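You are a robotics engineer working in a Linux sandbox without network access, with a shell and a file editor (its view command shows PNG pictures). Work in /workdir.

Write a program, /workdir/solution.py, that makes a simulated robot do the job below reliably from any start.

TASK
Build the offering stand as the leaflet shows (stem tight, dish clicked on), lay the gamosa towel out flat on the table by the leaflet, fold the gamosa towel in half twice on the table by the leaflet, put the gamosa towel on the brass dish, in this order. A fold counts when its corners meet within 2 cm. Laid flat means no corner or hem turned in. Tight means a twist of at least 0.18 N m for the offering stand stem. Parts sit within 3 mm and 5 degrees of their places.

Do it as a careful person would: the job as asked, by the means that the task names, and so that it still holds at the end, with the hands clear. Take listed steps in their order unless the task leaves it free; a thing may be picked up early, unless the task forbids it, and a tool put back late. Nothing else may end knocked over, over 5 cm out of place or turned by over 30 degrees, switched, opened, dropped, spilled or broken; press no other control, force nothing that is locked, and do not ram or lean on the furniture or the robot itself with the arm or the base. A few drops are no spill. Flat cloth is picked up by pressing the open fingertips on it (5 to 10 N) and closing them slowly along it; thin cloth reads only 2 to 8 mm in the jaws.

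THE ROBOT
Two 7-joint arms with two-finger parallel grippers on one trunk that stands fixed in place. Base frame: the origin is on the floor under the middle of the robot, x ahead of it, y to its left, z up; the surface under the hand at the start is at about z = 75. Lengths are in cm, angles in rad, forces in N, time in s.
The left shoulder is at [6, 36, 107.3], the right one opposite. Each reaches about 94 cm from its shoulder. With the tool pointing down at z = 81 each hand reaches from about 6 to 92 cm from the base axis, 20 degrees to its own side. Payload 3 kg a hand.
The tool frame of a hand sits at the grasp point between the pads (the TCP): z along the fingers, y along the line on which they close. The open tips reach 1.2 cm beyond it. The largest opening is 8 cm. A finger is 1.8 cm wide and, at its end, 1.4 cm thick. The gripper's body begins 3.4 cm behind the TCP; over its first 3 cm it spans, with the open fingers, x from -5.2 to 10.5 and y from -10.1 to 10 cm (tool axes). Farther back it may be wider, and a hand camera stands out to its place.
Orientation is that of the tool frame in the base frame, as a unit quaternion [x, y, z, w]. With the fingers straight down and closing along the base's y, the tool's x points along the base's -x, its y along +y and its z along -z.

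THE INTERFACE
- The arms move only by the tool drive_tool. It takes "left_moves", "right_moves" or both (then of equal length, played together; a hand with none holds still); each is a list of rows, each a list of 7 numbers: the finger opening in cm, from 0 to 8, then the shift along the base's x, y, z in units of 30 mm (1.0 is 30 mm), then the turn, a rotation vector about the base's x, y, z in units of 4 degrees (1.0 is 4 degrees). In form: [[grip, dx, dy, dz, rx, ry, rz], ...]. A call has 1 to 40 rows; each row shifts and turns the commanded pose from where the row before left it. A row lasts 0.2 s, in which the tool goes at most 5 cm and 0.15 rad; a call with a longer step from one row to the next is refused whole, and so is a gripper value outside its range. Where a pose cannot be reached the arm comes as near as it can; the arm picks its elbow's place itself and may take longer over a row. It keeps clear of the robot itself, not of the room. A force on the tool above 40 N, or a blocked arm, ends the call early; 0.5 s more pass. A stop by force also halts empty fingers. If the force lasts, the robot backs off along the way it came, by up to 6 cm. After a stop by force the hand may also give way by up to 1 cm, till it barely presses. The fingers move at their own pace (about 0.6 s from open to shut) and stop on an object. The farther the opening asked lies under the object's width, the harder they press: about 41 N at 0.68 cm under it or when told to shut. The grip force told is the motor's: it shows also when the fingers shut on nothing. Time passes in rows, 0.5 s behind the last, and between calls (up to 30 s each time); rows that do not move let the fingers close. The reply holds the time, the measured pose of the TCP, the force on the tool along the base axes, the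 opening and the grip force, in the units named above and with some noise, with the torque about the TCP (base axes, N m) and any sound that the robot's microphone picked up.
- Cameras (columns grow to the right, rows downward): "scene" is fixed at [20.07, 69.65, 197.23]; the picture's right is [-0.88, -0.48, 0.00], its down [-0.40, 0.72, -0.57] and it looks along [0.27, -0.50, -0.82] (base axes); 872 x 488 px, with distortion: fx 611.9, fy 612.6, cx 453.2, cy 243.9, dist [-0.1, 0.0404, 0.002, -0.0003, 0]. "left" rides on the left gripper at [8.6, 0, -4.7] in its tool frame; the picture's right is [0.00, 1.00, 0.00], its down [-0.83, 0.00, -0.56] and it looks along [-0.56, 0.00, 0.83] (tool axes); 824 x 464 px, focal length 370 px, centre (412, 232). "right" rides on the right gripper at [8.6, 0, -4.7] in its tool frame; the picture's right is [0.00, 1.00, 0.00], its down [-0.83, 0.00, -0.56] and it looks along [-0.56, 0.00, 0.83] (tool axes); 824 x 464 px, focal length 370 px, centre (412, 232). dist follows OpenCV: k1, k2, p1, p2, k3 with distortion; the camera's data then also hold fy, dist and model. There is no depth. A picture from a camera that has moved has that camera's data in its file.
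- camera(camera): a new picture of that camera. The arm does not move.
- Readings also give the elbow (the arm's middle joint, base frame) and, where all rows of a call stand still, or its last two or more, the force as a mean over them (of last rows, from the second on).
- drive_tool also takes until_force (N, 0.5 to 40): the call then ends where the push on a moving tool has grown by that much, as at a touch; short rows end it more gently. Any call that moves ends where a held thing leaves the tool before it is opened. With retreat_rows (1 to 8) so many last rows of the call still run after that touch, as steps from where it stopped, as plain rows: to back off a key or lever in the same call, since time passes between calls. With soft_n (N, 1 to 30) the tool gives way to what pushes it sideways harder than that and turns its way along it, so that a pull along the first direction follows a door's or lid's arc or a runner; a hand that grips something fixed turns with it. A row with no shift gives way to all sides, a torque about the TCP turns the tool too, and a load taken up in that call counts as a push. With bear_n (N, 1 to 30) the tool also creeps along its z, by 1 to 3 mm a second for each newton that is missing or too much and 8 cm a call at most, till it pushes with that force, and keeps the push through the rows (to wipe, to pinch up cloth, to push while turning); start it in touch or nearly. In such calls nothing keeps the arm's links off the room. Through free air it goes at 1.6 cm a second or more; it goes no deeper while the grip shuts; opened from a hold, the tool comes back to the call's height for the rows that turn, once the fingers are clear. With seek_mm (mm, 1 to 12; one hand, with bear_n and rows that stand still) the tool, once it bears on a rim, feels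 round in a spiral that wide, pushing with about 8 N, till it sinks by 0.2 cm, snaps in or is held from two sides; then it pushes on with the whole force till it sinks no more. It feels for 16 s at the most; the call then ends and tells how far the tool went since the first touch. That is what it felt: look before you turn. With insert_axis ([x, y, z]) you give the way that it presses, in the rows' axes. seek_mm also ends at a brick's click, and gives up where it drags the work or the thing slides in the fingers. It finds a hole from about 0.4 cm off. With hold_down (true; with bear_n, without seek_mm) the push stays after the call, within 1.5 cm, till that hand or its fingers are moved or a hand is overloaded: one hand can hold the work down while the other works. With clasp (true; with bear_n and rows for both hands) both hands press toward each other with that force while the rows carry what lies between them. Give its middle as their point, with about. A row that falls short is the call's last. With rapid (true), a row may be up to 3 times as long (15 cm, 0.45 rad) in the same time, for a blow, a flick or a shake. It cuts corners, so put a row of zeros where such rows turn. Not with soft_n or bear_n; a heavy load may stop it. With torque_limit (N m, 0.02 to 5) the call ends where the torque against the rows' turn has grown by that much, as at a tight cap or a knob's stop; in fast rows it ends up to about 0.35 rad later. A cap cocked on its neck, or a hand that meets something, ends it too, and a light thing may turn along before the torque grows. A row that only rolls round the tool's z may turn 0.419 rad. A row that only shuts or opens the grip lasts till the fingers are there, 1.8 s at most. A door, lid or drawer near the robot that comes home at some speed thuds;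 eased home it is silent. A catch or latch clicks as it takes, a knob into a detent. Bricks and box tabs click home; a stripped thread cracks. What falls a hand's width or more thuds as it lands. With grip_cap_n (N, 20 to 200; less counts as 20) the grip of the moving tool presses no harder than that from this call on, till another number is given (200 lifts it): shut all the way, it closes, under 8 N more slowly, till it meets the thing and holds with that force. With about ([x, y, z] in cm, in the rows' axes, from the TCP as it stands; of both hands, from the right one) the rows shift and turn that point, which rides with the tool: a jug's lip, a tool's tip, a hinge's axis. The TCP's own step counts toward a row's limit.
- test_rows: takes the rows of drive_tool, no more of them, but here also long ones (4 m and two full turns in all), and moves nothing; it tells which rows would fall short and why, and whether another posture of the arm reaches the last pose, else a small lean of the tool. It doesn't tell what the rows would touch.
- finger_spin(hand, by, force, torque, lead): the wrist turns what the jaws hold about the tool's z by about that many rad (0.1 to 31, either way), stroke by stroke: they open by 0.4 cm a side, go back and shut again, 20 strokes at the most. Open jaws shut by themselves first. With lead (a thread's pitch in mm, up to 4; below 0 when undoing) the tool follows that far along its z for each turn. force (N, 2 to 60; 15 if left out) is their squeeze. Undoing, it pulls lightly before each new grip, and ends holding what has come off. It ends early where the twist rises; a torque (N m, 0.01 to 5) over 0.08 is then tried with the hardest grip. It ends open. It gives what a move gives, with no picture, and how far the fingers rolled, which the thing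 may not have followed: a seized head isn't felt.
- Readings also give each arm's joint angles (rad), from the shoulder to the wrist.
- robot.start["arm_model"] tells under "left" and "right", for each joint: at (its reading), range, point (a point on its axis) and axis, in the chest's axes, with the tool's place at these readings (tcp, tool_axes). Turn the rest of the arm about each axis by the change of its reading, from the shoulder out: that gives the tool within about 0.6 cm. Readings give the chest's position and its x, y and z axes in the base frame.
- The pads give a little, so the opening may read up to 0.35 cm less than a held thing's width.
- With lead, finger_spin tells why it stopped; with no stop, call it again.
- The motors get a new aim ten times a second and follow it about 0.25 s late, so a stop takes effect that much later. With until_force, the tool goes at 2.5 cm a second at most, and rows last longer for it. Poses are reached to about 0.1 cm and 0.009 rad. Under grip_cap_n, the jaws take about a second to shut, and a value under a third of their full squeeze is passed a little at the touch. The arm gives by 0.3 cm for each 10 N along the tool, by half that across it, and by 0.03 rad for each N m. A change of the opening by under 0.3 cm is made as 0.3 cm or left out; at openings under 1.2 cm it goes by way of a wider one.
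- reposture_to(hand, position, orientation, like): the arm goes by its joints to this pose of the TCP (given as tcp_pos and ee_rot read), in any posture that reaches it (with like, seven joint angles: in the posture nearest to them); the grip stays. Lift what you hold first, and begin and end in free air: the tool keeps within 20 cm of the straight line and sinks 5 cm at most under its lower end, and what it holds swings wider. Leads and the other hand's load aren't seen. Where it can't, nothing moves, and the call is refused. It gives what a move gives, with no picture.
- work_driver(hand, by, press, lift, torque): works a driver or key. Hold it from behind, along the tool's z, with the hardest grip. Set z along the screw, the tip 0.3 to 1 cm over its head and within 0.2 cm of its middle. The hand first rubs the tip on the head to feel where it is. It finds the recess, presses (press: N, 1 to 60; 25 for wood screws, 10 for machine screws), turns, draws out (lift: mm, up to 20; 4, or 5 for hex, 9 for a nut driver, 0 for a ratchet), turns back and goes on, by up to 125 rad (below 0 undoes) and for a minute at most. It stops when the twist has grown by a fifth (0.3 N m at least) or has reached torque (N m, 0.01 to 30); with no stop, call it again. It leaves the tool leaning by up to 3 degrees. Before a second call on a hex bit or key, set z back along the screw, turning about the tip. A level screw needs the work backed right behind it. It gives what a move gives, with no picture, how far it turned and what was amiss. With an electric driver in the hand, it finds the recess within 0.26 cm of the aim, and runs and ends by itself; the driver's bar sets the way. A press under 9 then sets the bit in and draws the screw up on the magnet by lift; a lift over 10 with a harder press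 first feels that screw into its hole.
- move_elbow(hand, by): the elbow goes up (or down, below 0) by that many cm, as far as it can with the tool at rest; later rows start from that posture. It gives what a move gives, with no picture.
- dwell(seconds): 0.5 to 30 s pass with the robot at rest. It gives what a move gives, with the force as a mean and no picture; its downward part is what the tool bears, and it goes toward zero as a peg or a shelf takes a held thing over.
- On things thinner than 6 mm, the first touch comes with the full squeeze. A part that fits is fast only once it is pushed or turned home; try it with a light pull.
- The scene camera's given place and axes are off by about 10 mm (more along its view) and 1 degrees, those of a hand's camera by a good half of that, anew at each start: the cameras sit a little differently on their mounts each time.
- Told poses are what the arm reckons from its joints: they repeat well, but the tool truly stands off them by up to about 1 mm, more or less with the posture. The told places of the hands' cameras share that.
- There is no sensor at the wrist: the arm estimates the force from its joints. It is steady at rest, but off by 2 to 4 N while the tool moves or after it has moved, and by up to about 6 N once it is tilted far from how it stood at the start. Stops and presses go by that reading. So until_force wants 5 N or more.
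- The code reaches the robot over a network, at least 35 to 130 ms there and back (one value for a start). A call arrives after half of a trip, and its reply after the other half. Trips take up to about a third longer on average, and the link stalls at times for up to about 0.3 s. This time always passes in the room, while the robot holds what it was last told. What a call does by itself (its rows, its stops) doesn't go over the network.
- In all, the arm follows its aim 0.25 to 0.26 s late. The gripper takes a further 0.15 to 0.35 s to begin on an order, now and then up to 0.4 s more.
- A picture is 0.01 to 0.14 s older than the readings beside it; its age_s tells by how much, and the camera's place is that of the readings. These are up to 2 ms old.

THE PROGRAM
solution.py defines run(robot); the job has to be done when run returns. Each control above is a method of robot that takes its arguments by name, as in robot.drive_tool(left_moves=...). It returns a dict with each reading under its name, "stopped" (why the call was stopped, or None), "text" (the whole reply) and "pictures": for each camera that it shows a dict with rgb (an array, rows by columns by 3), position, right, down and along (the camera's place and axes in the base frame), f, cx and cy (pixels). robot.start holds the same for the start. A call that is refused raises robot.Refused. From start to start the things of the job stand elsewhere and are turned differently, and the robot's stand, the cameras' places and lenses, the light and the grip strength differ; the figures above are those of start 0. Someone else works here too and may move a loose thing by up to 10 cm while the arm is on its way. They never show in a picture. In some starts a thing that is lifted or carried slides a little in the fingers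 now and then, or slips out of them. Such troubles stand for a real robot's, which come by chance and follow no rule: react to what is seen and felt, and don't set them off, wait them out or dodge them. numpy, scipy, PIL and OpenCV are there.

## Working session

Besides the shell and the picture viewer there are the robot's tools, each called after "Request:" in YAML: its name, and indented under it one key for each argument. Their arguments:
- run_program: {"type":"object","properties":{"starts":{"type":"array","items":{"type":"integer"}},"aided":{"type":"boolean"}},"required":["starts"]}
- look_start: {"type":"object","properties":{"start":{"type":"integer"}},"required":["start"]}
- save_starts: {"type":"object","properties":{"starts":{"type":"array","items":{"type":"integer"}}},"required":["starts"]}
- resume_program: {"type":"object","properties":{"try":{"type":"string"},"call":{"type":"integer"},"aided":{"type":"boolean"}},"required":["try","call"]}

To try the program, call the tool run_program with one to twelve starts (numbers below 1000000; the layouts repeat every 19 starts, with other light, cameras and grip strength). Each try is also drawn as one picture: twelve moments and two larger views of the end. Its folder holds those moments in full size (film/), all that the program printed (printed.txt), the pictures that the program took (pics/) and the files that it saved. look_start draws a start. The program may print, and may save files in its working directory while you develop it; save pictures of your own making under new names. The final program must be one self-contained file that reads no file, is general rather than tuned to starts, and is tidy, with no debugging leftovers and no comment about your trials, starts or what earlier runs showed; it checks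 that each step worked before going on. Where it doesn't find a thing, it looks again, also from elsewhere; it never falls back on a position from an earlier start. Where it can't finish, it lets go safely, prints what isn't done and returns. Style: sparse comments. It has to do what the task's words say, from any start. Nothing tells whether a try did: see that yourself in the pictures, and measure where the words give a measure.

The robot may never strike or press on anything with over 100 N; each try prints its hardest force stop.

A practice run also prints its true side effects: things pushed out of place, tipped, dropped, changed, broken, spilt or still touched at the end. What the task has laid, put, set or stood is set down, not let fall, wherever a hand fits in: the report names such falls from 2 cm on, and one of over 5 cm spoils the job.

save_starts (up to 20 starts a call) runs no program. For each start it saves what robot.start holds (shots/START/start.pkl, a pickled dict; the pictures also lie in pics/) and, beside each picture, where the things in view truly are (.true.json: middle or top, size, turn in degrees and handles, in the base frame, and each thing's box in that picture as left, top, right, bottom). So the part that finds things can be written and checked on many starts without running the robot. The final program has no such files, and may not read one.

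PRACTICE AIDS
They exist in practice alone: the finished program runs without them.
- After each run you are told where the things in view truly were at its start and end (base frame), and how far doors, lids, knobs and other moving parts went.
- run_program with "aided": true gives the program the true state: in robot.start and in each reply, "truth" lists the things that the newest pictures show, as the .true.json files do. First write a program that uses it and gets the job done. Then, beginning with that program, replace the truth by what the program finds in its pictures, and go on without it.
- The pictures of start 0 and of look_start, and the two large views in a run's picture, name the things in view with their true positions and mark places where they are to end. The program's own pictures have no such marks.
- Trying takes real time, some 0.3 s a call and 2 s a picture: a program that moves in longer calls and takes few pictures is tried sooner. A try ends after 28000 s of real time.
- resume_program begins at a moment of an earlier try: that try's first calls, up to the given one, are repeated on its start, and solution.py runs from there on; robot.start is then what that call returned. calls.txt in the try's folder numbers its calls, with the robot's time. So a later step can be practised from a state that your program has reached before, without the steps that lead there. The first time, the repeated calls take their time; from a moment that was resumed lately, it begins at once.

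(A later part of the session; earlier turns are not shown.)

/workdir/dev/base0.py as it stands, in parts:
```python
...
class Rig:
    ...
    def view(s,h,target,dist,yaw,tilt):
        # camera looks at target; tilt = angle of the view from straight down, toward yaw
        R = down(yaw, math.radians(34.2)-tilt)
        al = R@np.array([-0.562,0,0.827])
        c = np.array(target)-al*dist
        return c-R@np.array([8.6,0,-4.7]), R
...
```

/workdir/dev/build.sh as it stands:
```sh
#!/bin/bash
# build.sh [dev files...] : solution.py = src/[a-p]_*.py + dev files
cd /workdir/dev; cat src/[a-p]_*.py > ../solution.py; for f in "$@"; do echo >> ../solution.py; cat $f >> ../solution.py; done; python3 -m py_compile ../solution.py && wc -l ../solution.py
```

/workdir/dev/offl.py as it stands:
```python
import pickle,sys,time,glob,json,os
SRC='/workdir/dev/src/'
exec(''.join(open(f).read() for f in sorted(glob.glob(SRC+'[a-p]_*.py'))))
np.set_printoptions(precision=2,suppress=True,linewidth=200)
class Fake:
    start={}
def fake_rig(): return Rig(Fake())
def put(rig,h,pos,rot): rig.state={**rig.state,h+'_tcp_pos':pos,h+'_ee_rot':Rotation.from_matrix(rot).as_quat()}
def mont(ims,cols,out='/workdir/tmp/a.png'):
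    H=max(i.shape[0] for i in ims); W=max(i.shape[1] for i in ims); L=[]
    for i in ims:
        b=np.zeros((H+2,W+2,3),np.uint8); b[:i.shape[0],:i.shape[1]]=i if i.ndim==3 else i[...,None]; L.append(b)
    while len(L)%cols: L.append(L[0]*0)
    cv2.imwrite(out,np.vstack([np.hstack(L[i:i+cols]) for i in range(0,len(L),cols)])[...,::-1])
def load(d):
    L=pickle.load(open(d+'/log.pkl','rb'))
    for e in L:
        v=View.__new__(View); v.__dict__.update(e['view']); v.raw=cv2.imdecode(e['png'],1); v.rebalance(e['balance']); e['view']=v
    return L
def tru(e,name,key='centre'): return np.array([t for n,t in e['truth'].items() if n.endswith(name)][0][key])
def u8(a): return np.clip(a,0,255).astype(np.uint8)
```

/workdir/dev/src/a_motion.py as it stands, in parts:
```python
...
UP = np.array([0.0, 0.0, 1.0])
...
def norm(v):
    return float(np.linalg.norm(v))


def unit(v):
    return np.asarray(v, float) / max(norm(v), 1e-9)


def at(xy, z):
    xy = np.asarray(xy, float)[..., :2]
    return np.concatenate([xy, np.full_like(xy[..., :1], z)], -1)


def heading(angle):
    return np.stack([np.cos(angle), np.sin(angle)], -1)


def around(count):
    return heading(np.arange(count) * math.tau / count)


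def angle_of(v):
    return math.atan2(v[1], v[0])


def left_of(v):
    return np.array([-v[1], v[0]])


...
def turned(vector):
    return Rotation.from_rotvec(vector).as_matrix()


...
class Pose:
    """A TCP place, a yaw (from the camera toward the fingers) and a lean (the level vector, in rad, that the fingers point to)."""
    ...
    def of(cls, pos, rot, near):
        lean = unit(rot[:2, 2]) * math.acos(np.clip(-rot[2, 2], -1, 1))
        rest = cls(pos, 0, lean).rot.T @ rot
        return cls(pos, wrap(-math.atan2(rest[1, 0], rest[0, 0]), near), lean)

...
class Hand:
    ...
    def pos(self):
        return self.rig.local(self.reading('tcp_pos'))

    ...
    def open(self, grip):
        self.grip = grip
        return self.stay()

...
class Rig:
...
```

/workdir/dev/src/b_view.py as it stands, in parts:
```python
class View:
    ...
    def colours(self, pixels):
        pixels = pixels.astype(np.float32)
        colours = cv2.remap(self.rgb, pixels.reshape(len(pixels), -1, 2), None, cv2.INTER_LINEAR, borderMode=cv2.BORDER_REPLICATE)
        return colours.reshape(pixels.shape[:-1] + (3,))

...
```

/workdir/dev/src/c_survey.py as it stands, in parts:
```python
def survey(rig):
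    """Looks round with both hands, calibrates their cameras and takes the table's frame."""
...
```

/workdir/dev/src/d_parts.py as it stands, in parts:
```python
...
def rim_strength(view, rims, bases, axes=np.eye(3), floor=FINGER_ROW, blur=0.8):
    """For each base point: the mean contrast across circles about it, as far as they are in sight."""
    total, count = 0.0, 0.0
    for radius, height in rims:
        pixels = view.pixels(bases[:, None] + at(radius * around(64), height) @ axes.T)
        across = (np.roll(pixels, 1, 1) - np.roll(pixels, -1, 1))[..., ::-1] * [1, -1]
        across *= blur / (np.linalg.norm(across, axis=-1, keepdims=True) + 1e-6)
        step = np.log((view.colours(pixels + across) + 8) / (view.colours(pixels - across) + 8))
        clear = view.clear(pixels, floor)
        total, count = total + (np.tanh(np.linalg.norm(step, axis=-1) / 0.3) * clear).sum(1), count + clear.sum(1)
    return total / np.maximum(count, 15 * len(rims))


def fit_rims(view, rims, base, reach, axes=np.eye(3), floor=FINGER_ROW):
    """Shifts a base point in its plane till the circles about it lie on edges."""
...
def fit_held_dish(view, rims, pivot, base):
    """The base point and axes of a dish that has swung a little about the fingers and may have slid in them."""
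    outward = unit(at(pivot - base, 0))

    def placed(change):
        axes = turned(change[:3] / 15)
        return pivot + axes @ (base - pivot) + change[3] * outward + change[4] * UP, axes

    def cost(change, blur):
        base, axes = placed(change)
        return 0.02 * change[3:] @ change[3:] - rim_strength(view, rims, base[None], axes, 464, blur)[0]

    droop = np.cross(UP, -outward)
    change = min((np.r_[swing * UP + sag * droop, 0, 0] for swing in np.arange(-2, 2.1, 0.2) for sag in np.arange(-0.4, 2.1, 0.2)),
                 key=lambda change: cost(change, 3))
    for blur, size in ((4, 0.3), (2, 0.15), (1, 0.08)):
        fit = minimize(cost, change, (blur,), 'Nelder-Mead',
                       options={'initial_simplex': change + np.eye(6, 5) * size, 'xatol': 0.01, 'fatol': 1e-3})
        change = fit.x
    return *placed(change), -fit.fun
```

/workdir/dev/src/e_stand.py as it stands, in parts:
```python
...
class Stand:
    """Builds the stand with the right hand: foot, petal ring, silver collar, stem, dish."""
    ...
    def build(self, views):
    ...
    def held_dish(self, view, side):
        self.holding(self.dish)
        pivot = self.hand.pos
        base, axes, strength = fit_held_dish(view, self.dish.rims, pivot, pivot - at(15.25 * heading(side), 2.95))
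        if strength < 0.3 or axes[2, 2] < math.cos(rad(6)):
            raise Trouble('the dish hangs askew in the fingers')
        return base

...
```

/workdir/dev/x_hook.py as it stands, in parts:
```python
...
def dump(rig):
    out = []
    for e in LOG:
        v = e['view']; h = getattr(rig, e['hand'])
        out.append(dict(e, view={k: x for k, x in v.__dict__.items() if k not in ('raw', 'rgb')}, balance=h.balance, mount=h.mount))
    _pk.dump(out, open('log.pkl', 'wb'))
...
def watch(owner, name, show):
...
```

View /workdir/tmp/a.png

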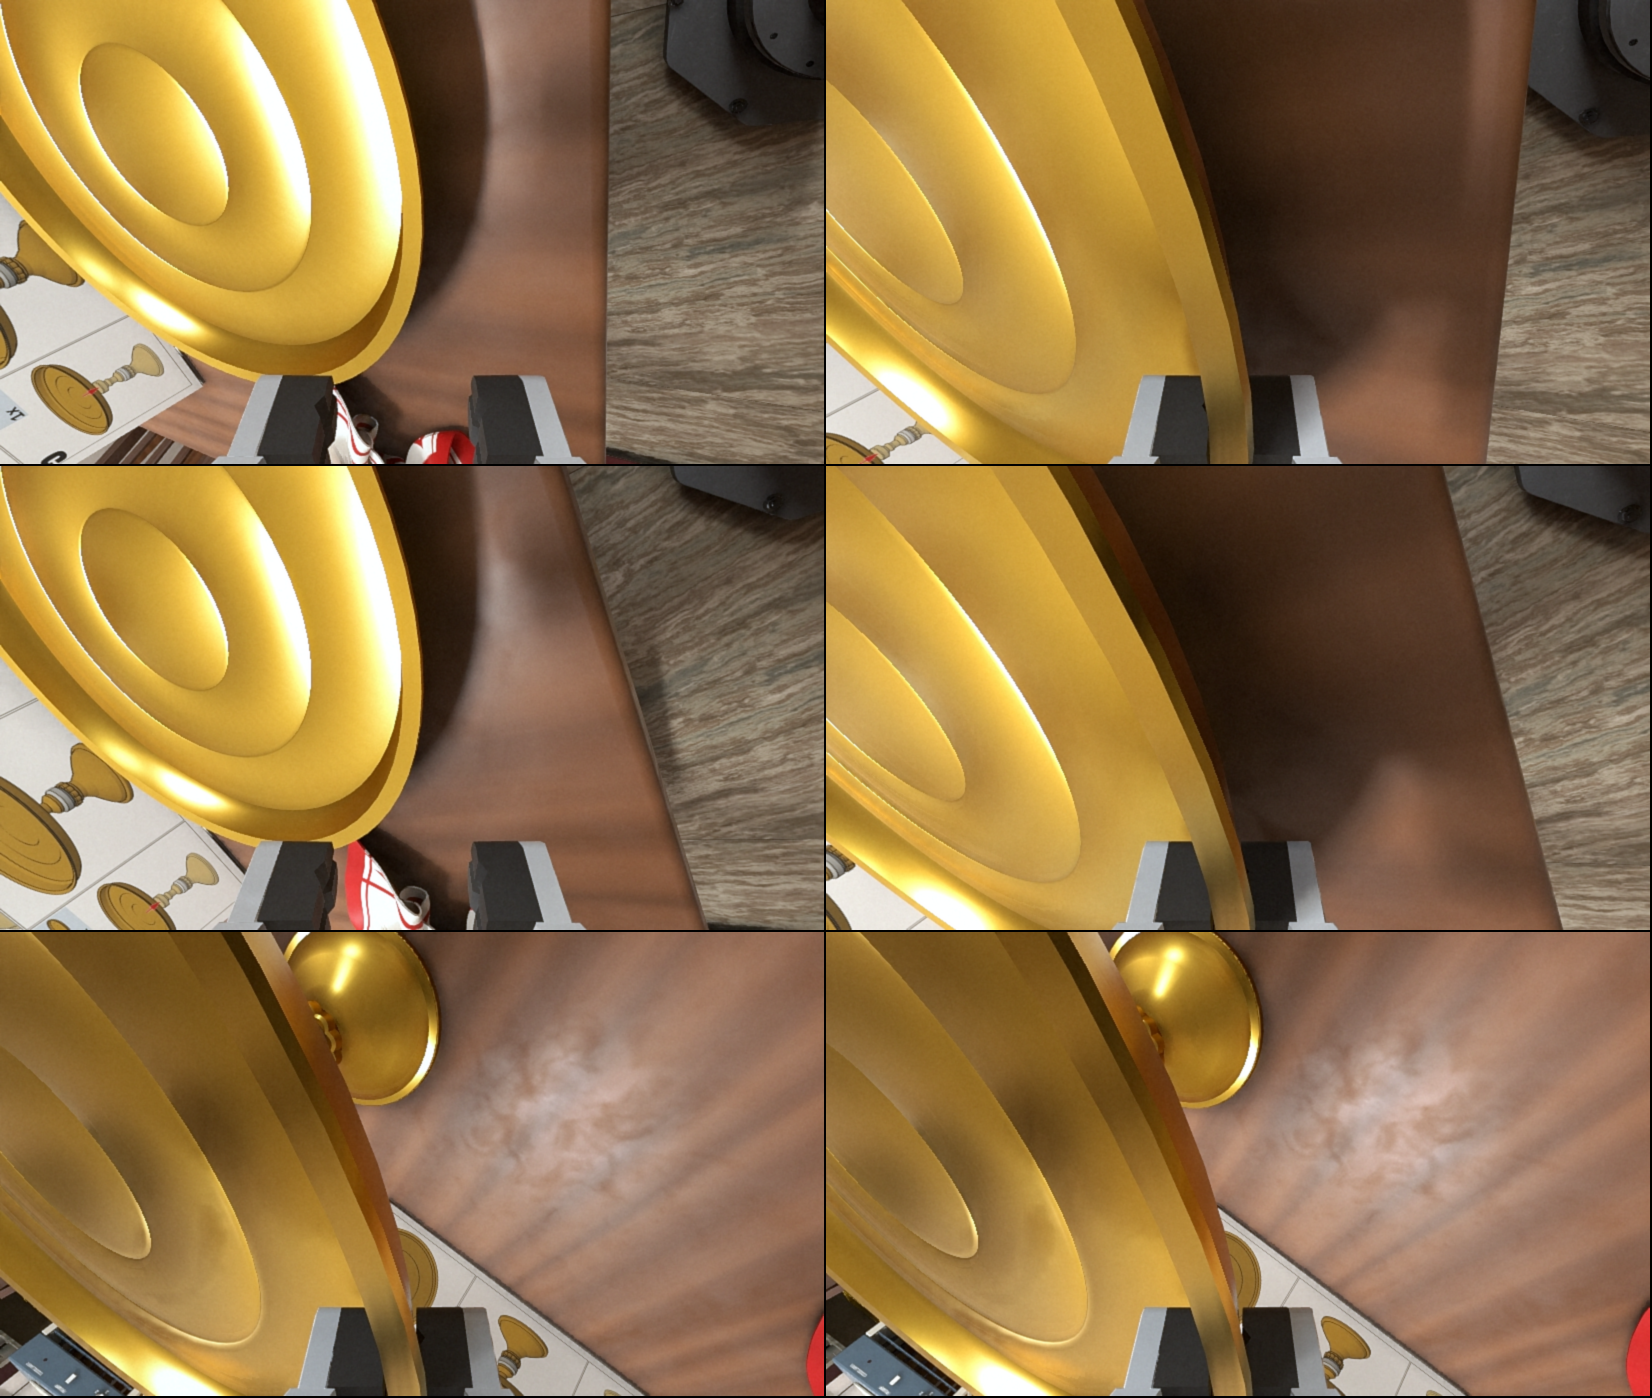

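```bash
cd /workdir/dev; cat > t_d4.py <<'E'
exec(open('offl.py').read())
R=[(16.26, 3.5), (15.41, 3.32), (14.53, 1.5), (9.9, 1.38), (4.92, 1.41)]
def strength(view,rims,base,axes,blur,soft,near):
    total=count=0
    for radius,height in rims:
        pts=base+at(radius*around(128),height)@axes.T
        pixels=view.pixels(pts[None])
        across=(np.roll(pixels,1,1)-np.roll(pixels,-1,1))[...,::-1]*[1,-1]
        across*=blur/(np.linalg.norm(across,axis=-1,keepdims=True)+1e-6)
        step=np.log((view.colours(pixels+across)+8)/(view.colours(pixels-across)+8))
        clear=view.clear(pixels,464)&(np.linalg.norm(pts-view.eye,axis=-1)>near)
        total+=(np.tanh(np.linalg.norm(step,axis=-1)/soft)*clear).sum(); count+=clear.sum()
    return total/max(count,15*len(rims))
def fit(view,rims,pivot,base,soft,near,dof):
    outward=unit(at(pivot-base,0)); droop=np.cross(UP,-outward)
    def placed(c):
        c=np.r_[c,np.zeros(5)][:5]
        axes=turned((c[0]*UP+c[1]*droop+c[2]*outward)/15)
        return pivot+axes@(base-pivot)+c[3]*outward+c[4]*UP,axes
    def cost(c,blur):
        b,a=placed(c); return 0.02*c[3:]@c[3:]-strength(view,rims,b,a,blur,soft,near)
    c=min((np.r_[s,g,0,0,0][:dof] for s in np.arange(-2,2.1,.15) for g in np.arange(-.6,1.6,.15)),key=lambda c:cost(c,2.5))
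    for blur,size in ((3,.2),(1.5,.1),(1,.05)):
        f=minimize(cost,c,(blur,),'Nelder-Mead',options={'initial_simplex':c+np.eye(dof+1,dof)*size,'xatol':.005,'fatol':1e-4}); c=f.x
    return *placed(c),-f.fun,c
for d in ('103','114'):
  L=load('../runs/049_start'+d)
  off=None
  for a,e in zip(L,L[1:]):
    if e['by'][0]=='overhead' and e['by'][2]=='place_dish' and np.linalg.norm(e['view'].eye[:2]-tru(e,'dish')[:2])<3:
        b,s=fit_rims(e['view'],R,at(tru(e,'dish'),75),.7); off=b[:2]-tru(e,'dish')[:2]; print('off',off,s)
    if e['by'][0]=='place_dish' and e['grip']==0:
        t=[x for n,x in e['truth'].items() if n.endswith('dish')][0]
        P=Pose.of(e['pos'],e['rot'],0); side=P.yaw+math.pi/2
        out=[]
        for rims,soft,near,dof in ((R,.3,0,5),(R,.15,12,5),(R[:2]+R[3:],.15,12,5),(R,.15,12,3)):
            b,ax,s,c=fit(e['view'],rims,e['pos'],e['pos']-at(15.25*heading(side),2.95),soft,near,dof)
            out.append('%.2f t%.1f %s'%(s,math.degrees(math.acos(ax[2,2])),(b+1.72*ax[:,2]-t['centre']-at(off,0)).round(2)))
        print(e['call'],t['tilt'],' | '.join(out),c)
E
time python3 t_d4.py
```

```text
off [-0.06  0.31] 0.9435005696614583
171 3 0.68 t2.6 [ 0.1  -0.18  0.02] | 0.85 t2.6 [ 0.19 -0.13 -0.01] | 0.87 t2.5 [ 0.21 -0.13 -0.02] | 0.74 t1.8 [-0.17 -0.29  0.17] [-1.19  0.48  0.02]
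off [-0.06  0.25] 0.9466759890120551
210 1 0.72 t0.5 [ 0.1  -0.15  0.01] | 0.90 t0.5 [ 0.1  -0.15  0.01] | 0.90 t0.4 [ 0.16 -0.14 -0.01] | 0.77 t1.3 [-0.02 -0.17  0.09] [ 0.15 -0.23  0.26]
212 2 0.71 t2.3 [ 0.12 -0.07  0.04] | 0.92 t2.5 [ 0.04 -0.05  0.06] | 0.89 t2.0 [ 0.14 -0.09  0.04] | 0.86 t2.0 [ 0.15 -0.02  0.03] [0.31 0.51 0.11]
216 3 0.71 t2.6 [ 0.08 -0.14 -0.01] | 0.88 t2.5 [ 0.26 -0.16 -0.07] | 0.92 t2.9 [ 0.07 -0.04  0.01] | 0.84 t2.4 [ 0.12 -0.02 -0.01] [0.3  0.6  0.15]
218 3 0.71 t2.7 [ 0.11 -0.15 -0.04] | 0.89 t2.7 [ 0.2  -0.07 -0.06] | 0.89 t2.7 [ 0.08 -0.15 -0.03] | 0.85 t2.6 [ 0.21 -0.05 -0.07] [0.33 0.66 0.12]
223 3 0.70 t3.0 [ 0.14 -0.17 -0.03] | 0.89 t3.2 [-0.11 -0.06  0.07] | 0.88 t3.1 [ 0.05 -0.12  0.01] | 0.85 t2.8 [ 0.   -0.08  0.05] [0.21 0.72 0.16]
226 1 0.74 t0.7 [ 0.04 -0.05 -0.01] | 0.92 t0.8 [ 0.09 -0.06 -0.02] | 0.95 t0.6 [-0.   -0.04  0.  ] | 0.88 t1.2 [ 0.03 -0.07 -0.  ] [ 0.19 -0.29  0.1 ]
230 2 0.74 t2.2 [ 0.07 -0.12 -0.02] | 0.93 t2.2 [-0.01 -0.09  0.01] | 0.95 t2.1 [ 0.   -0.08  0.01] | 0.88 t2.6 [ 0.02 -0.11  0.01] [ 0.09 -0.64  0.23]
234 2 0.75 t2.1 [ 0.02 -0.08  0.01] | 0.94 t2.0 [-0.01 -0.08  0.02] | 0.95 t2.0 [-0.01 -0.08  0.01] | 0.91 t2.5 [ 0.03 -0.09  0.01] [ 0.17 -0.61  0.22]
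off [-0.01  0.22] 0.9471328735351563
272 3 0.69 t3.3 [-0.03 -0.13  0.02] | 0.90 t3.4 [-0.05 -0.13  0.03] | 0.91 t3.4 [-0.06 -0.13  0.03] | 0.77 t3.0 [-0.26 -0.19  0.13] [0.67 0.65 0.43]
off [-0.07  0.2 ] 0.9388439860564983
311 2 0.71 t1.6 [ 0.13 -0.12  0.01] | 0.90 t1.6 [ 0.12 -0.12  0.01] | 0.90 t1.5 [ 0.09 -0.13  0.02] | 0.76 t2.0 [-0.05 -0.17  0.1 ] [ 1.03 -0.03  0.51]
off [0.03 0.16] 0.9356118511679946
348 1 0.71 t0.8 [-0.13 -0.06  0.01] | 0.90 t0.8 [-0.01 -0.03 -0.03] | 0.91 t0.7 [-0.07 -0.04 -0.02] | 0.85 t1.0 [-0.14 -0.06  0.02] [ 0.08 -0.05  0.27]
350 2 0.71 t2.2 [-0.04  0.01  0.  ] | 0.91 t2.2 [-0.34  0.19  0.14] | 0.89 t2.0 [-0.33  0.15  0.12] | 0.86 t2.0 [-0.02  0.15  0.01] [0.29 0.51 0.09]
352 2 0.74 t2.6 [-0.07  0.05 -0.03] | 0.91 t2.4 [-0.14  0.07  0.  ] | 0.94 t2.4 [-0.06  0.06 -0.03] | 0.85 t2.2 [ 0.07  0.12 -0.06] [0.36 0.57 0.08]
354 2 0.71 t2.3 [0.03 0.01 0.01] | 0.90 t2.5 [0.05 0.11 0.02] | 0.94 t2.6 [-0.09  0.11  0.06] | 0.87 t2.1 [-0.04  0.08  0.05] [0.16 0.53 0.12]
357 3 0.74 t3.3 [-0.07  0.04  0.01] | 0.89 t2.9 [-0.11  0.05  0.06] | 0.93 t3.2 [-0.08  0.06  0.02] | 0.88 t2.8 [-0.07  0.01  0.03] [0.14 0.71 0.12]
360 1 0.74 t0.8 [-0.11  0.11  0.06] | 0.93 t0.9 [-0.07  0.1   0.05] | 0.95 t0.5 [-0.13  0.12  0.05] | 0.86 t1.1 [0.05 0.12 0.01] [ 0.26 -0.26  0.14]
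364 2 0.73 t1.8 [-0.07  0.06 -0.06] | 0.92 t1.9 [-0.12  0.09 -0.04] | 0.95 t1.6 [-0.18  0.11 -0.03] | 0.89 t2.1 [-0.05  0.06 -0.06] [ 0.11 -0.47  0.29]
off [-0.01  0.18] 0.9422531863884144
163 3 0.66 t2.5 [ 0.06 -0.03  0.06] | 0.82 t2.5 [ 0.02 -0.05  0.08] | 0.82 t2.4 [ 0.06 -0.13  0.1 ] | 0.66 t2.0 [-0.27 -0.13  0.17] [0.21 0.37 0.36]
real	0m24.928s
user	0m24.387s
sys	0m0.704s
```

```bash
cd /workdir/dev; python3 - <<'E'
s=open('src/e_stand.py').read()
s=s.replace("if strength < 0.3 or axes[2, 2] < math.cos(rad(6)):","if strength < 0.45 or axes[2, 2] < math.cos(rad(7)):")
open('src/e_stand.py','w').write(s)
s=open('src/d_parts.py').read()
s=s.replace("pixels = view.pixels(bases[:, None] + at(radius * around(64), height) @ axes.T)","pixels = view.pixels(bases[:, None] + at(radius * around(96), height) @ axes.T)").replace("15 * len(rims)","22 * len(rims)")
s=s.replace("for swing in np.arange(-2, 2.1, 0.2) for sag in np.arange(-0.4, 2.1, 0.2)),\n                 key=lambda change: cost(change, 3))","for swing in np.arange(-2, 2.1, 0.15) for sag in np.arange(-0.6, 1.6, 0.15)),\n                 key=lambda change: cost(change, 2.5))")
s=s.replace("((4, 0.3), (2, 0.15), (1, 0.08))","((3, 0.2), (1.5, 0.1), (1, 0.05))").replace("'xatol': 0.01, 'fatol': 1e-3","'xatol': 0.005, 'fatol': 1e-4")
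open('src/d_parts.py','w').write(s)
E
cat > x_stand.py <<'E'
watch(globals(), 'fit_rims', lambda r, v, rims, base, *a, **k: 'r%.0f:%.2f' % (rims[0][0], r[1]) + ('[%.1f]' % norm(r[0] - base) if norm(r[0] - base) > .3 else '') if r[1] < .6 or norm(r[0] - base) > .3 else '')
watch(globals(), 'fit_held_dish', lambda r, *a: 'D%.2f z%.2f t%.1f' % (r[2], r[0][2], math.degrees(math.acos(r[1][2, 2]))))
watch(Hand, 'touch', lambda r, h, *a, **k: 'z%.2f' % h.pos[2] if r else '')
watch(Rig, 'drive', lambda r, g, rows, **k: ('SEEK ' * ('seek_mm' in k) + ('tq%.2f ' % r['right_torque'][2] if 'torque_limit' in k and r['stopped'] else '') + r.get('heard', '')))
_p = persist
def persist(what, *a):
    print('\n[%d %s]' % (CALLS[0], what[:14]), end=' '); return _p(what, *a)
RIG = []
def run(robot):
    rig = Rig(robot); RIG[:] = [rig]
    try:
        views = survey(rig); st = Stand(rig); st.build(views)
        print('\nSTATE', CALLS[0], dict(origin=rig.origin.round(2).tolist(), yaw=round(angle_of(rig.axes[:, 0]), 4), dish=st.dish.place.round(2).tolist()))
    except Stuck as t: print('STUCK', t)
    finally: dump(rig)
E
./build.sh x_hook.py x_stand.py
```

```text
1022 ../solution.py
```

Request:
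run_program:
  starts: [114,106,104,108,100]
  aided: true

```text
start 114: the program ran to its end; ended at 351 s after 217 calls; force stops 0; side effects: none; picture: runs/050_start114/film.png
truly, at the start (base frame, cm): offering stand foot middle [77.1, -29.2, 80.3], turned -91.0 degrees; petal ring middle [59.9, -17.0, 75.6], turned -21.0 degrees; silver collar middle [61.4, -27.8, 76.0], turned -9.0 degrees; offering stand stem middle [60.2, -37.5, 77.4], turned -160.0 degrees; brass dish middle [74.0, -4.0, 76.7], turned -90.0 degrees; gamosa towel middle [67.5, 26.8, 76.9], its own corners [[61.2, 30.7, 76.1], [61.1, 17.8, 78.3], [70.0, 12.1, 76.1], [73.4, 31.9, 75.1]], 28% lying open; table by the leaflet top [74.5, 0.0, 75.0], turned -90.0 degrees; brass dish top [74.0, -4.0, 76.5], turned -90.0 degrees
truly, at the end (base frame, cm): offering stand foot middle [77.7, -28.9, 80.3], turned -126.0 degrees; petal ring middle [77.8, -28.8, 82.0], turned -54.0 degrees; brass dish middle [77.7, -28.9, 91.8], turned -89.0 degrees; gamosa towel middle [67.5, 26.8, 76.9], its own corners [[61.2, 30.7, 76.1], [61.1, 17.8, 78.3], [70.0, 12.1, 76.1], [73.4, 31.9, 75.1]], 28% lying open; table by the leaflet top [74.5, 0.0, 75.0], turned -90.0 degrees; brass dish top [77.7, -28.9, 91.5], turned -89.0 degrees; offering stand leaflet middle [100.0, 0.0, 88.3], turned -90.0 degrees

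[15 put the petal ] z82.90 
[36 put the silver] Could not put the silver collar on the rod: the silver collar was not between the fingers.
z84.08 
[87 put the stem o] z81.01 z91.55 SEEK  z91.14 
[125 screw the stem] r7:0.78[0.4] tq0.40  tq0.25  z92.47 
[179 set the dish o] D0.68 z76.57 t1.9 D0.64 z95.73 t4.6 r7:0.52 D0.63 z95.79 t4.7 r7:0.52 D0.64 z91.57 t6.3 z94.44 D0.68 z90.59 t3.9 
[206 click the dish] z92.99 snap 
STATE 217 {'origin': [52.0, 0.0, 0.0], 'yaw': 0.0, 'dish': [25.71, -28.7]}

start 106: the program ran to its end; ended at 118 s after 81 calls; force stops 0; side effects: none; picture: runs/050_start106/film.png
truly, at the start (base frame, cm): offering stand foot middle [48.1, -34.0, 80.3], turned -132.0 degrees; petal ring middle [44.9, -13.0, 75.6], turned -67.0 degrees; silver collar middle [35.5, -19.0, 76.0], turned -58.0 degrees; offering stand stem middle [29.0, -25.5, 77.4], turned 154.0 degrees; brass dish middle [63.6, -12.7, 76.7], turned -135.0 degrees; gamosa towel middle [80.8, 13.6, 76.9], its own corners [[79.2, 20.8, 76.1], [70.0, 11.8, 78.3], [72.1, 1.5, 76.1], [88.5, 13.0, 75.1]], 28% lying open; table by the leaflet top [66.8, -10.3, 75.0], turned -135.0 degrees; brass dish top [63.6, -12.7, 76.5], turned -135.0 degrees; offering stand leaflet middle [84.8, -28.3, 88.3], turned -135.0 degrees
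truly, at the end (base frame, cm): offering stand foot middle [48.0, -33.6, 80.3], turned -132.0 degrees; petal ring middle [48.0, -33.6, 82.0], turned -68.0 degrees; silver collar middle [48.0, -33.5, 83.6], turned -57.0 degrees; offering stand stem middle [33.9, -22.9, 78.3], turned -160.0 degrees; brass dish middle [63.6, -12.7, 76.7], turned -135.0 degrees; gamosa towel middle [80.8, 13.6, 76.9], its own corners [[79.2, 20.8, 76.1], [70.0, 11.8, 78.3], [72.1, 1.5, 76.1], [88.5, 13.0, 75.1]], 28% lying open; table by the leaflet top [66.8, -10.3, 75.0], turned -135.0 degrees; brass dish top [63.6, -12.7, 76.5], turned -135.0 degrees

[15 put the petal ] z82.90 
[34 put the silver] r3:0.83[0.4] z87.04 SEEK  z84.03 
[58 put the stem o] z80.84 
  !call 77 a pose was out of reach [('r', [8.5, -34.8, 84.3], 7.2)]
Could not put the stem on the rod: a pose was out of reach.

  !call 78 a pose was out of reach [('r', [8.5, -34.9, 84.5], 7.2)]
Could not put the stem on the rod: a pose was out of reach.

  !call 79 a pose was out of reach [('r', [8.5, -34.9, 84.5], 7.2)]
Could not put the stem on the rod: a pose was out of reach.

  !call 80 a pose was out of reach [('r', [8.5, -34.9, 84.5], 7.2)]
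Could not put the stem on the rod: a pose was out of reach.

  !call 81 a pose was out of reach [('r', [8.5, -34.9, 84.5], 7.2)]
Could not put the stem on the rod: a pose was out of reach.
STUCK put the stem on the rod

start 104: the program ran to its end; ended at 274 s after 195 calls; force stops 0; side effects: none; picture: runs/050_start104/film.png
truly, at the start (base frame, cm): offering stand foot middle [50.0, -35.5, 80.3], turned -90.0 degrees; petal ring middle [35.0, -22.3, 75.6], turned 8.0 degrees; silver collar middle [35.6, -31.8, 76.0], turned -3.0 degrees; offering stand stem middle [31.3, -43.0, 77.4], turned -171.0 degrees; brass dish middle [49.0, -9.0, 76.7], turned -90.0 degrees; gamosa towel middle [42.5, 21.8, 76.9], its own corners [[36.3, 25.7, 76.1], [36.1, 12.8, 78.3], [45.0, 7.0, 76.1], [48.4, 26.8, 75.1]], 28% lying open; table by the leaflet top [49.5, -5.0, 75.0], turned -90.0 degrees; brass dish top [49.0, -9.0, 76.5], turned -90.0 degrees; offering stand leaflet middle [75.0, -5.0, 88.3], turned -90.0 degrees
truly, at the end (base frame, cm): offering stand foot middle [49.8, -35.9, 80.3], turned -88.0 degrees; petal ring middle [49.7, -35.9, 82.0], turned 10.0 degrees; silver collar middle [49.7, -35.9, 83.6], turned -1.0 degrees; offering stand stem middle [49.8, -35.9, 87.9], turned -130.0 degrees; brass dish middle [47.1, 0.1, 76.7], turned -134.0 degrees; gamosa towel middle [42.5, 21.9, 76.8], its own corners [[36.3, 25.7, 76.1], [36.0, 12.9, 78.3], [44.9, 7.6, 75.1], [48.4, 26.8, 75.1]], 28% lying open; table by the leaflet top [49.5, -5.0, 75.0], turned -90.0 degrees; brass dish top [47.1, 0.1, 76.5], turned -134.0 degrees; offering stand leaflet middle [75.0, -5.0, 88.3], turned -90.0 degrees

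[15 put the petal ] z82.90 
[36 put the silver] z84.08 
[57 put the stem o] z80.87 z91.19 
[94 screw the stem] tq0.11  tq0.42  tq0.04  z92.42 
[164 set the dish o] D0.75 z76.69 t1.2 D0.72 z96.20 t2.5 D0.68 z96.14 t2.3 D0.37 z96.40 t2.1 Could not set the dish on the stem: the dish hangs askew in the fingers.

  !call 189 it slipped out of the fingers [('r', [20.0, 11.1, 98.3], 0.0)]
Could not set the dish on the stem: it slipped out of the fingers.

  !call 191 a pose was out of reach [('r', [19.9, 11.1, 101.4], 7.98)]
Could not set the dish on the stem: a pose was out of reach.

  !call 193 a pose was out of reach [('r', [19.9, 11.1, 101.4], 7.98)]
Could not set the dish on the stem: a pose was out of reach.

  !call 195 a pose was out of reach [('r', [19.9, 11.1, 101.4], 7.98)]
Could not set the dish on the stem: a pose was out of reach.
STUCK set the dish on the stem

start 108: the program ran to its end; ended at 409 s after 302 calls; force stops 0; side effects: none; picture: runs/050_start108/film.png
truly, at the start (base frame, cm): offering stand foot middle [61.3, -19.3, 80.3], turned -89.0 degrees; petal ring middle [42.3, -7.1, 75.6], turned 2.0 degrees; silver collar middle [42.7, -18.5, 76.0], turned -10.0 degrees; offering stand stem middle [43.9, -27.8, 77.4], turned -175.0 degrees; brass dish middle [59.0, 6.0, 76.7], turned -90.0 degrees; gamosa towel middle [52.5, 36.8, 76.9], its own corners [[46.3, 40.7, 76.1], [46.1, 27.8, 78.3], [55.0, 22.0, 76.1], [58.4, 41.8, 75.1]], 28% lying open; table by the leaflet top [59.5, 10.0, 75.0], turned -90.0 degrees; brass dish top [59.0, 6.0, 76.5], turned -90.0 degrees; offering stand leaflet middle [85.0, 10.0, 88.3], turned -90.0 degrees
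truly, at the end (base frame, cm): offering stand foot middle [52.7, 2.7, 80.3], turned -92.0 degrees; petal ring middle [52.7, 2.7, 82.0], turned 2.0 degrees; silver collar middle [52.8, 2.7, 83.6], turned -13.0 degrees; brass dish middle [61.2, 9.1, 85.0], turned -136.0 degrees; gamosa towel middle [52.5, 36.8, 76.9], its own corners [[46.3, 40.7, 76.1], [46.1, 27.8, 78.3], [55.0, 22.0, 76.2], [58.4, 41.8, 75.1]], 28% lying open; table by the leaflet top [59.5, 10.0, 75.0], turned -90.0 degrees; brass dish top [61.1, 9.0, 84.8], turned -136.0 degrees; offering stand leaflet middle [85.0, 10.0, 88.3], turned -90.0 degrees

[15 put the petal ] z82.93 
[36 put the silver] z84.15 
[57 put the stem o] z80.82 z91.16 
[88 screw the stem] tq0.05  tq-0.25  z92.42 
[148 set the dish o] D0.58 z77.26 t1.4 D0.44 z96.63 t0.6 Could not set the dish on the stem: the dish hangs askew in the fingers.
D0.65 z76.98 t0.4 D0.59 z96.62 t1.2 D0.63 z96.54 t1.1 D0.64 z96.42 t1.1 D0.58 z91.21 t3.5 z94.50 D0.62 z90.89 t1.7 SEEK  z91.89 D0.22 z88.50 t2.1 Could not set the dish on the stem: the dish hangs askew in the fingers.

  !call 230 it slipped out of the fingers [('r', [5.4, 3.7, 84.1], 0.0)]
Could not set the dish on the stem: it slipped out of the fingers.
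Could not set the dish on the stem: the foot was not found.
Could not set the dish on the stem: the foot was not found.
STUCK set the dish on the stem

start 100: the program ran to its end; ended at 292 s after 192 calls; force stops 0; side effects: none; picture: runs/050_start100/film.png
truly, at the start (base frame, cm): offering stand foot middle [61.0, -39.9, 80.3], turned -91.0 degrees; petal ring middle [43.5, -27.0, 75.6], turned 20.0 degrees; silver collar middle [43.2, -37.3, 76.0], turned -3.0 degrees; offering stand stem middle [45.6, -47.0, 77.5], turned -105.0 degrees; brass dish middle [59.0, -14.0, 76.7], turned -90.0 degrees; gamosa towel middle [52.5, 16.8, 76.9], its own corners [[46.2, 20.7, 76.1], [46.1, 7.8, 78.3], [55.0, 2.1, 76.1], [58.4, 21.9, 75.1]], 28% lying open; table by the leaflet top [59.5, -10.0, 75.0], turned -90.0 degrees; brass dish top [59.0, -14.0, 76.5], turned -90.0 degrees
truly, at the end (base frame, cm): offering stand foot middle [61.0, -40.3, 80.3], turned -83.0 degrees; brass dish middle [61.0, -40.3, 91.7], turned -123.0 degrees; gamosa towel middle [52.5, 16.8, 76.9], its own corners [[46.2, 20.7, 76.1], [46.1, 7.8, 78.3], [55.0, 2.1, 76.1], [58.4, 21.9, 75.1]], 28% lying open; table by the leaflet top [59.5, -10.0, 75.0], turned -90.0 degrees; brass dish top [61.0, -40.3, 91.5], turned -123.0 degrees; offering stand leaflet middle [85.0, -10.0, 88.3], turned -90.0 degrees

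[15 put the petal ] z82.92 
[37 put the silver] r3:0.79[0.3] r1:0.73[0.3] z84.11 
[57 put the stem o] z80.55 z91.16 
[89 screw the stem] tq0.36  tq0.07  z92.47 
[148 set the dish o] D0.75 z76.61 t2.1 D0.72 z95.72 t4.0 r7:0.49 D0.72 z95.75 t4.0 r7:0.45 D0.71 z91.98 t3.9 z93.12 D0.72 z90.27 t0.1 
[181 click the dish] z92.98 snap 
STATE 192 {'origin': [37.5, -9.5, 0.0], 'yaw': 0.0, 'dish': [23.53, -30.86]}
```

```bash
cd /workdir/dev; cat > t_d5.py <<'E'
exec(open('offl.py').read())
R=[(16.26, 3.5), (15.41, 3.32), (14.53, 1.5), (9.9, 1.38), (4.92, 1.41)]
ims=[]
for d in sys.argv[1:]:
  L=load('../runs/'+d)
  for e in L:
    if e['by'][0]=='place_dish':
        t=[x for n,x in e['truth'].items() if n.endswith('dish')][0]
        P=Pose.of(e['pos'],e['rot'],0); side=P.yaw+math.pi/2
        rel=t['centre']-e['pos']
        print(d[-3:],e['call'],e['grip'],'tilt',t['tilt'],'tcp',e['pos'],'side %.0f'%math.degrees(side),'rel out/tan/up %.2f %.2f %.2f'%(rel[:2]@heading(side),rel[:2]@left_of(heading(side)),rel[2]),'foot',tru(e,'foot')[:2],'dish',t['centre'])
E
python3 t_d5.py 050_start114 050_start104 050_start108 050_start100; sed -n 165,196p ../runs/050_start104/calls.txt | cut -c1-200
```

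```text
114 188 3.0 tilt 0 tcp [ 3.66 -3.77 85.33] side 180 rel out/tan/up -18.34 0.23 -8.63 foot [ 25.7 -28.9] dish [22.  -4.  76.7]
114 194 0 tilt 2 tcp [ 5.1  -3.83 79.91] side 180 rel out/tan/up -15.50 -0.06 -1.61 foot [ 25.7 -28.9] dish [20.6 -3.7 78.3]
114 196 0 tilt 5 tcp [ 10.49 -28.71  99.79] side 180 rel out/tan/up -15.41 0.07 -2.39 foot [ 25.7 -28.9] dish [ 25.9 -28.8  97.4]
114 198 0 tilt 5 tcp [ 10.26 -28.81  99.83] side 180 rel out/tan/up -15.44 -0.03 -2.33 foot [ 25.7 -28.9] dish [ 25.7 -28.8  97.5]
114 201 0 tilt 6 tcp [ 10.25 -28.86  96.02] side 180 rel out/tan/up -15.35 -0.08 -2.82 foot [ 25.7 -28.9] dish [ 25.6 -28.8  93.2]
114 204 0 tilt 4 tcp [ 10.41 -28.91  94.44] side 180 rel out/tan/up -15.49 -0.11 -2.14 foot [ 25.7 -28.9] dish [ 25.9 -28.8  92.3]
104 173 3.0 tilt 0 tcp [ 8.4   8.81 85.27] side 135 rel out/tan/up -18.32 -0.08 -8.57 foot [ 22.3 -30.9] dish [21.5 -4.  76.7]
104 181 0 tilt 1 tcp [ 9.11  6.68 79.93] side 135 rel out/tan/up -15.39 -0.22 -1.53 foot [ 22.3 -30.9] dish [20.2 -4.  78.4]
104 183 0 tilt 2 tcp [ 22.17 -15.77  99.69] side 90 rel out/tan/up -15.33 -0.19 -1.79 foot [ 22.3 -30.9] dish [ 22.3 -31.1  97.9]
104 185 0 tilt 2 tcp [ 22.01 -15.54  99.7 ] side 90 rel out/tan/up -15.36 -0.09 -1.80 foot [ 22.3 -30.9] dish [ 22.1 -30.9  97.9]
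104 187 0 tilt 2 tcp [ 21.97 -15.36  99.72] side 90 rel out/tan/up -15.34 -0.13 -1.82 foot [ 22.3 -30.9] dish [ 22.1 -30.7  97.9]
108 159 3.0 tilt 0 tcp [ 3.03 -3.73 85.39] side 180 rel out/tan/up -18.47 0.22 -8.69 foot [ 24.5 -28.3] dish [21.5 -4.  76.7]
108 167 0 tilt 1 tcp [ 4.61 -3.82 80.02] side 180 rel out/tan/up -15.49 -0.35 -1.22 foot [ 24.5 -28.3] dish [20.1 -3.4 78.8]
108 169 0 tilt 1 tcp [ 11.32 -20.53  99.65] side 150 rel out/tan/up -15.45 -0.35 -1.35 foot [ 24.5 -28.3] dish [ 24.9 -27.9  98.3]
108 205 3.0 tilt 0 tcp [ 1.94 -3.66 85.34] side 180 rel out/tan/up -18.36 0.19 -8.64 foot [ 24.5 -28.3] dish [20.3 -3.8 76.7]
108 211 0 tilt 0 tcp [ 3.55 -3.68 79.93] side 180 rel out/tan/up -15.45 -0.01 -1.23 foot [ 24.5 -28.3] dish [19.  -3.6 78.7]
108 213 0 tilt 1 tcp [ 11.32 -20.57  99.65] side 150 rel out/tan/up -15.45 -0.03 -1.45 foot [ 24.5 -28.3] dish [ 24.7 -28.3  98.2]
108 215 0 tilt 1 tcp [ 11.18 -20.4   99.64] side 150 rel out/tan/up -15.39 0.02 -1.44 foot [ 24.5 -28.3] dish [ 24.5 -28.1  98.2]
108 218 0 tilt 1 tcp [ 11.13 -20.58  99.59] side 150 rel out/tan/up -15.30 -0.05 -1.49 foot [ 24.5 -28.3] dish [ 24.4 -28.2  98.1]
108 221 0 tilt 3 tcp [ 11.02 -20.57  95.16] side 150 rel out/tan/up -15.54 -0.06 -2.46 foot [ 24.5 -28.3] dish [ 24.5 -28.3  92.7]
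108 224 0 tilt 1 tcp [ 11.4  -20.33  94.5 ] side 150 rel out/tan/up -15.54 0.07 -2.00 foot [ 24.5 -28.3] dish [ 24.8 -28.2  92.5]
108 228 0 tilt 8 tcp [ 10.85 -20.15  91.89] side 151 rel out/tan/up -15.79 0.36 0.41 foot [ 24.6 -28.3] dish [ 24.5 -28.1  92.3]
100 157 3.0 tilt 0 tcp [ 5.59  4.88 85.33] side 150 rel out/tan/up -18.47 0.16 -8.63 foot [ 23.5 -30.8] dish [21.5 -4.5 76.7]
100 165 0 tilt 2 tcp [ 6.74  3.12 79.96] side 150 rel out/tan/up -15.30 0.72 -1.76 foot [ 23.5 -30.8] dish [19.6 -5.2 78.2]
100 167 0 tilt 4 tcp [ 15.9  -17.58  99.7 ] side 120 rel out/tan/up -15.30 0.73 -2.30 foot [ 23.5 -30.8] dish [ 22.9 -31.2  97.4]
100 170 0 tilt 4 tcp [ 16.24 -17.08  99.69] side 120 rel out/tan/up -15.32 0.71 -2.29 foot [ 23.5 -30.8] dish [ 23.3 -30.7  97.4]
100 174 0 tilt 4 tcp [ 16.19 -17.18  95.9 ] side 120 rel out/tan/up -15.30 0.72 -2.30 foot [ 23.5 -30.8] dish [ 23.2 -30.8  93.6]
100 179 0 tilt 0 tcp [ 16.3  -17.08  93.12] side 120 rel out/tan/up -15.43 0.73 -1.22 foot [ 23.5 -30.8] dish [ 23.4 -30.8  91.9]
165 237.6 s test_rows
166 239.1 s drive_tool
167 239.2 s camera
168 239.3 s test_rows
169 241.8 s drive_tool
170 241.9 s camera
171 242.1 s test_rows
172 247.3 s drive_tool
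173 247.4 s camera
174 248.4 s drive_tool
175 250.3 s drive_tool
176 251.1 s drive_tool
177 251.9 s drive_tool
178 252.6 s drive_tool
179 253.8 s drive_tool
180 255.3 s drive_tool
181 255.4 s camera
182 261.3 s drive_tool
183 261.4 s camera
184 262.6 s drive_tool
185 262.6 s camera
186 263.8 s drive_tool
187 263.9 s camera
188 267.6 s drive_tool
189 268.2 s drive_tool
190 269.4 s drive_tool
191 270.7 s drive_tool
192 271.5 s drive_tool
193 272.2 s drive_tool
194 273.0 s drive_tool
195 273.7 s drive_tool
```

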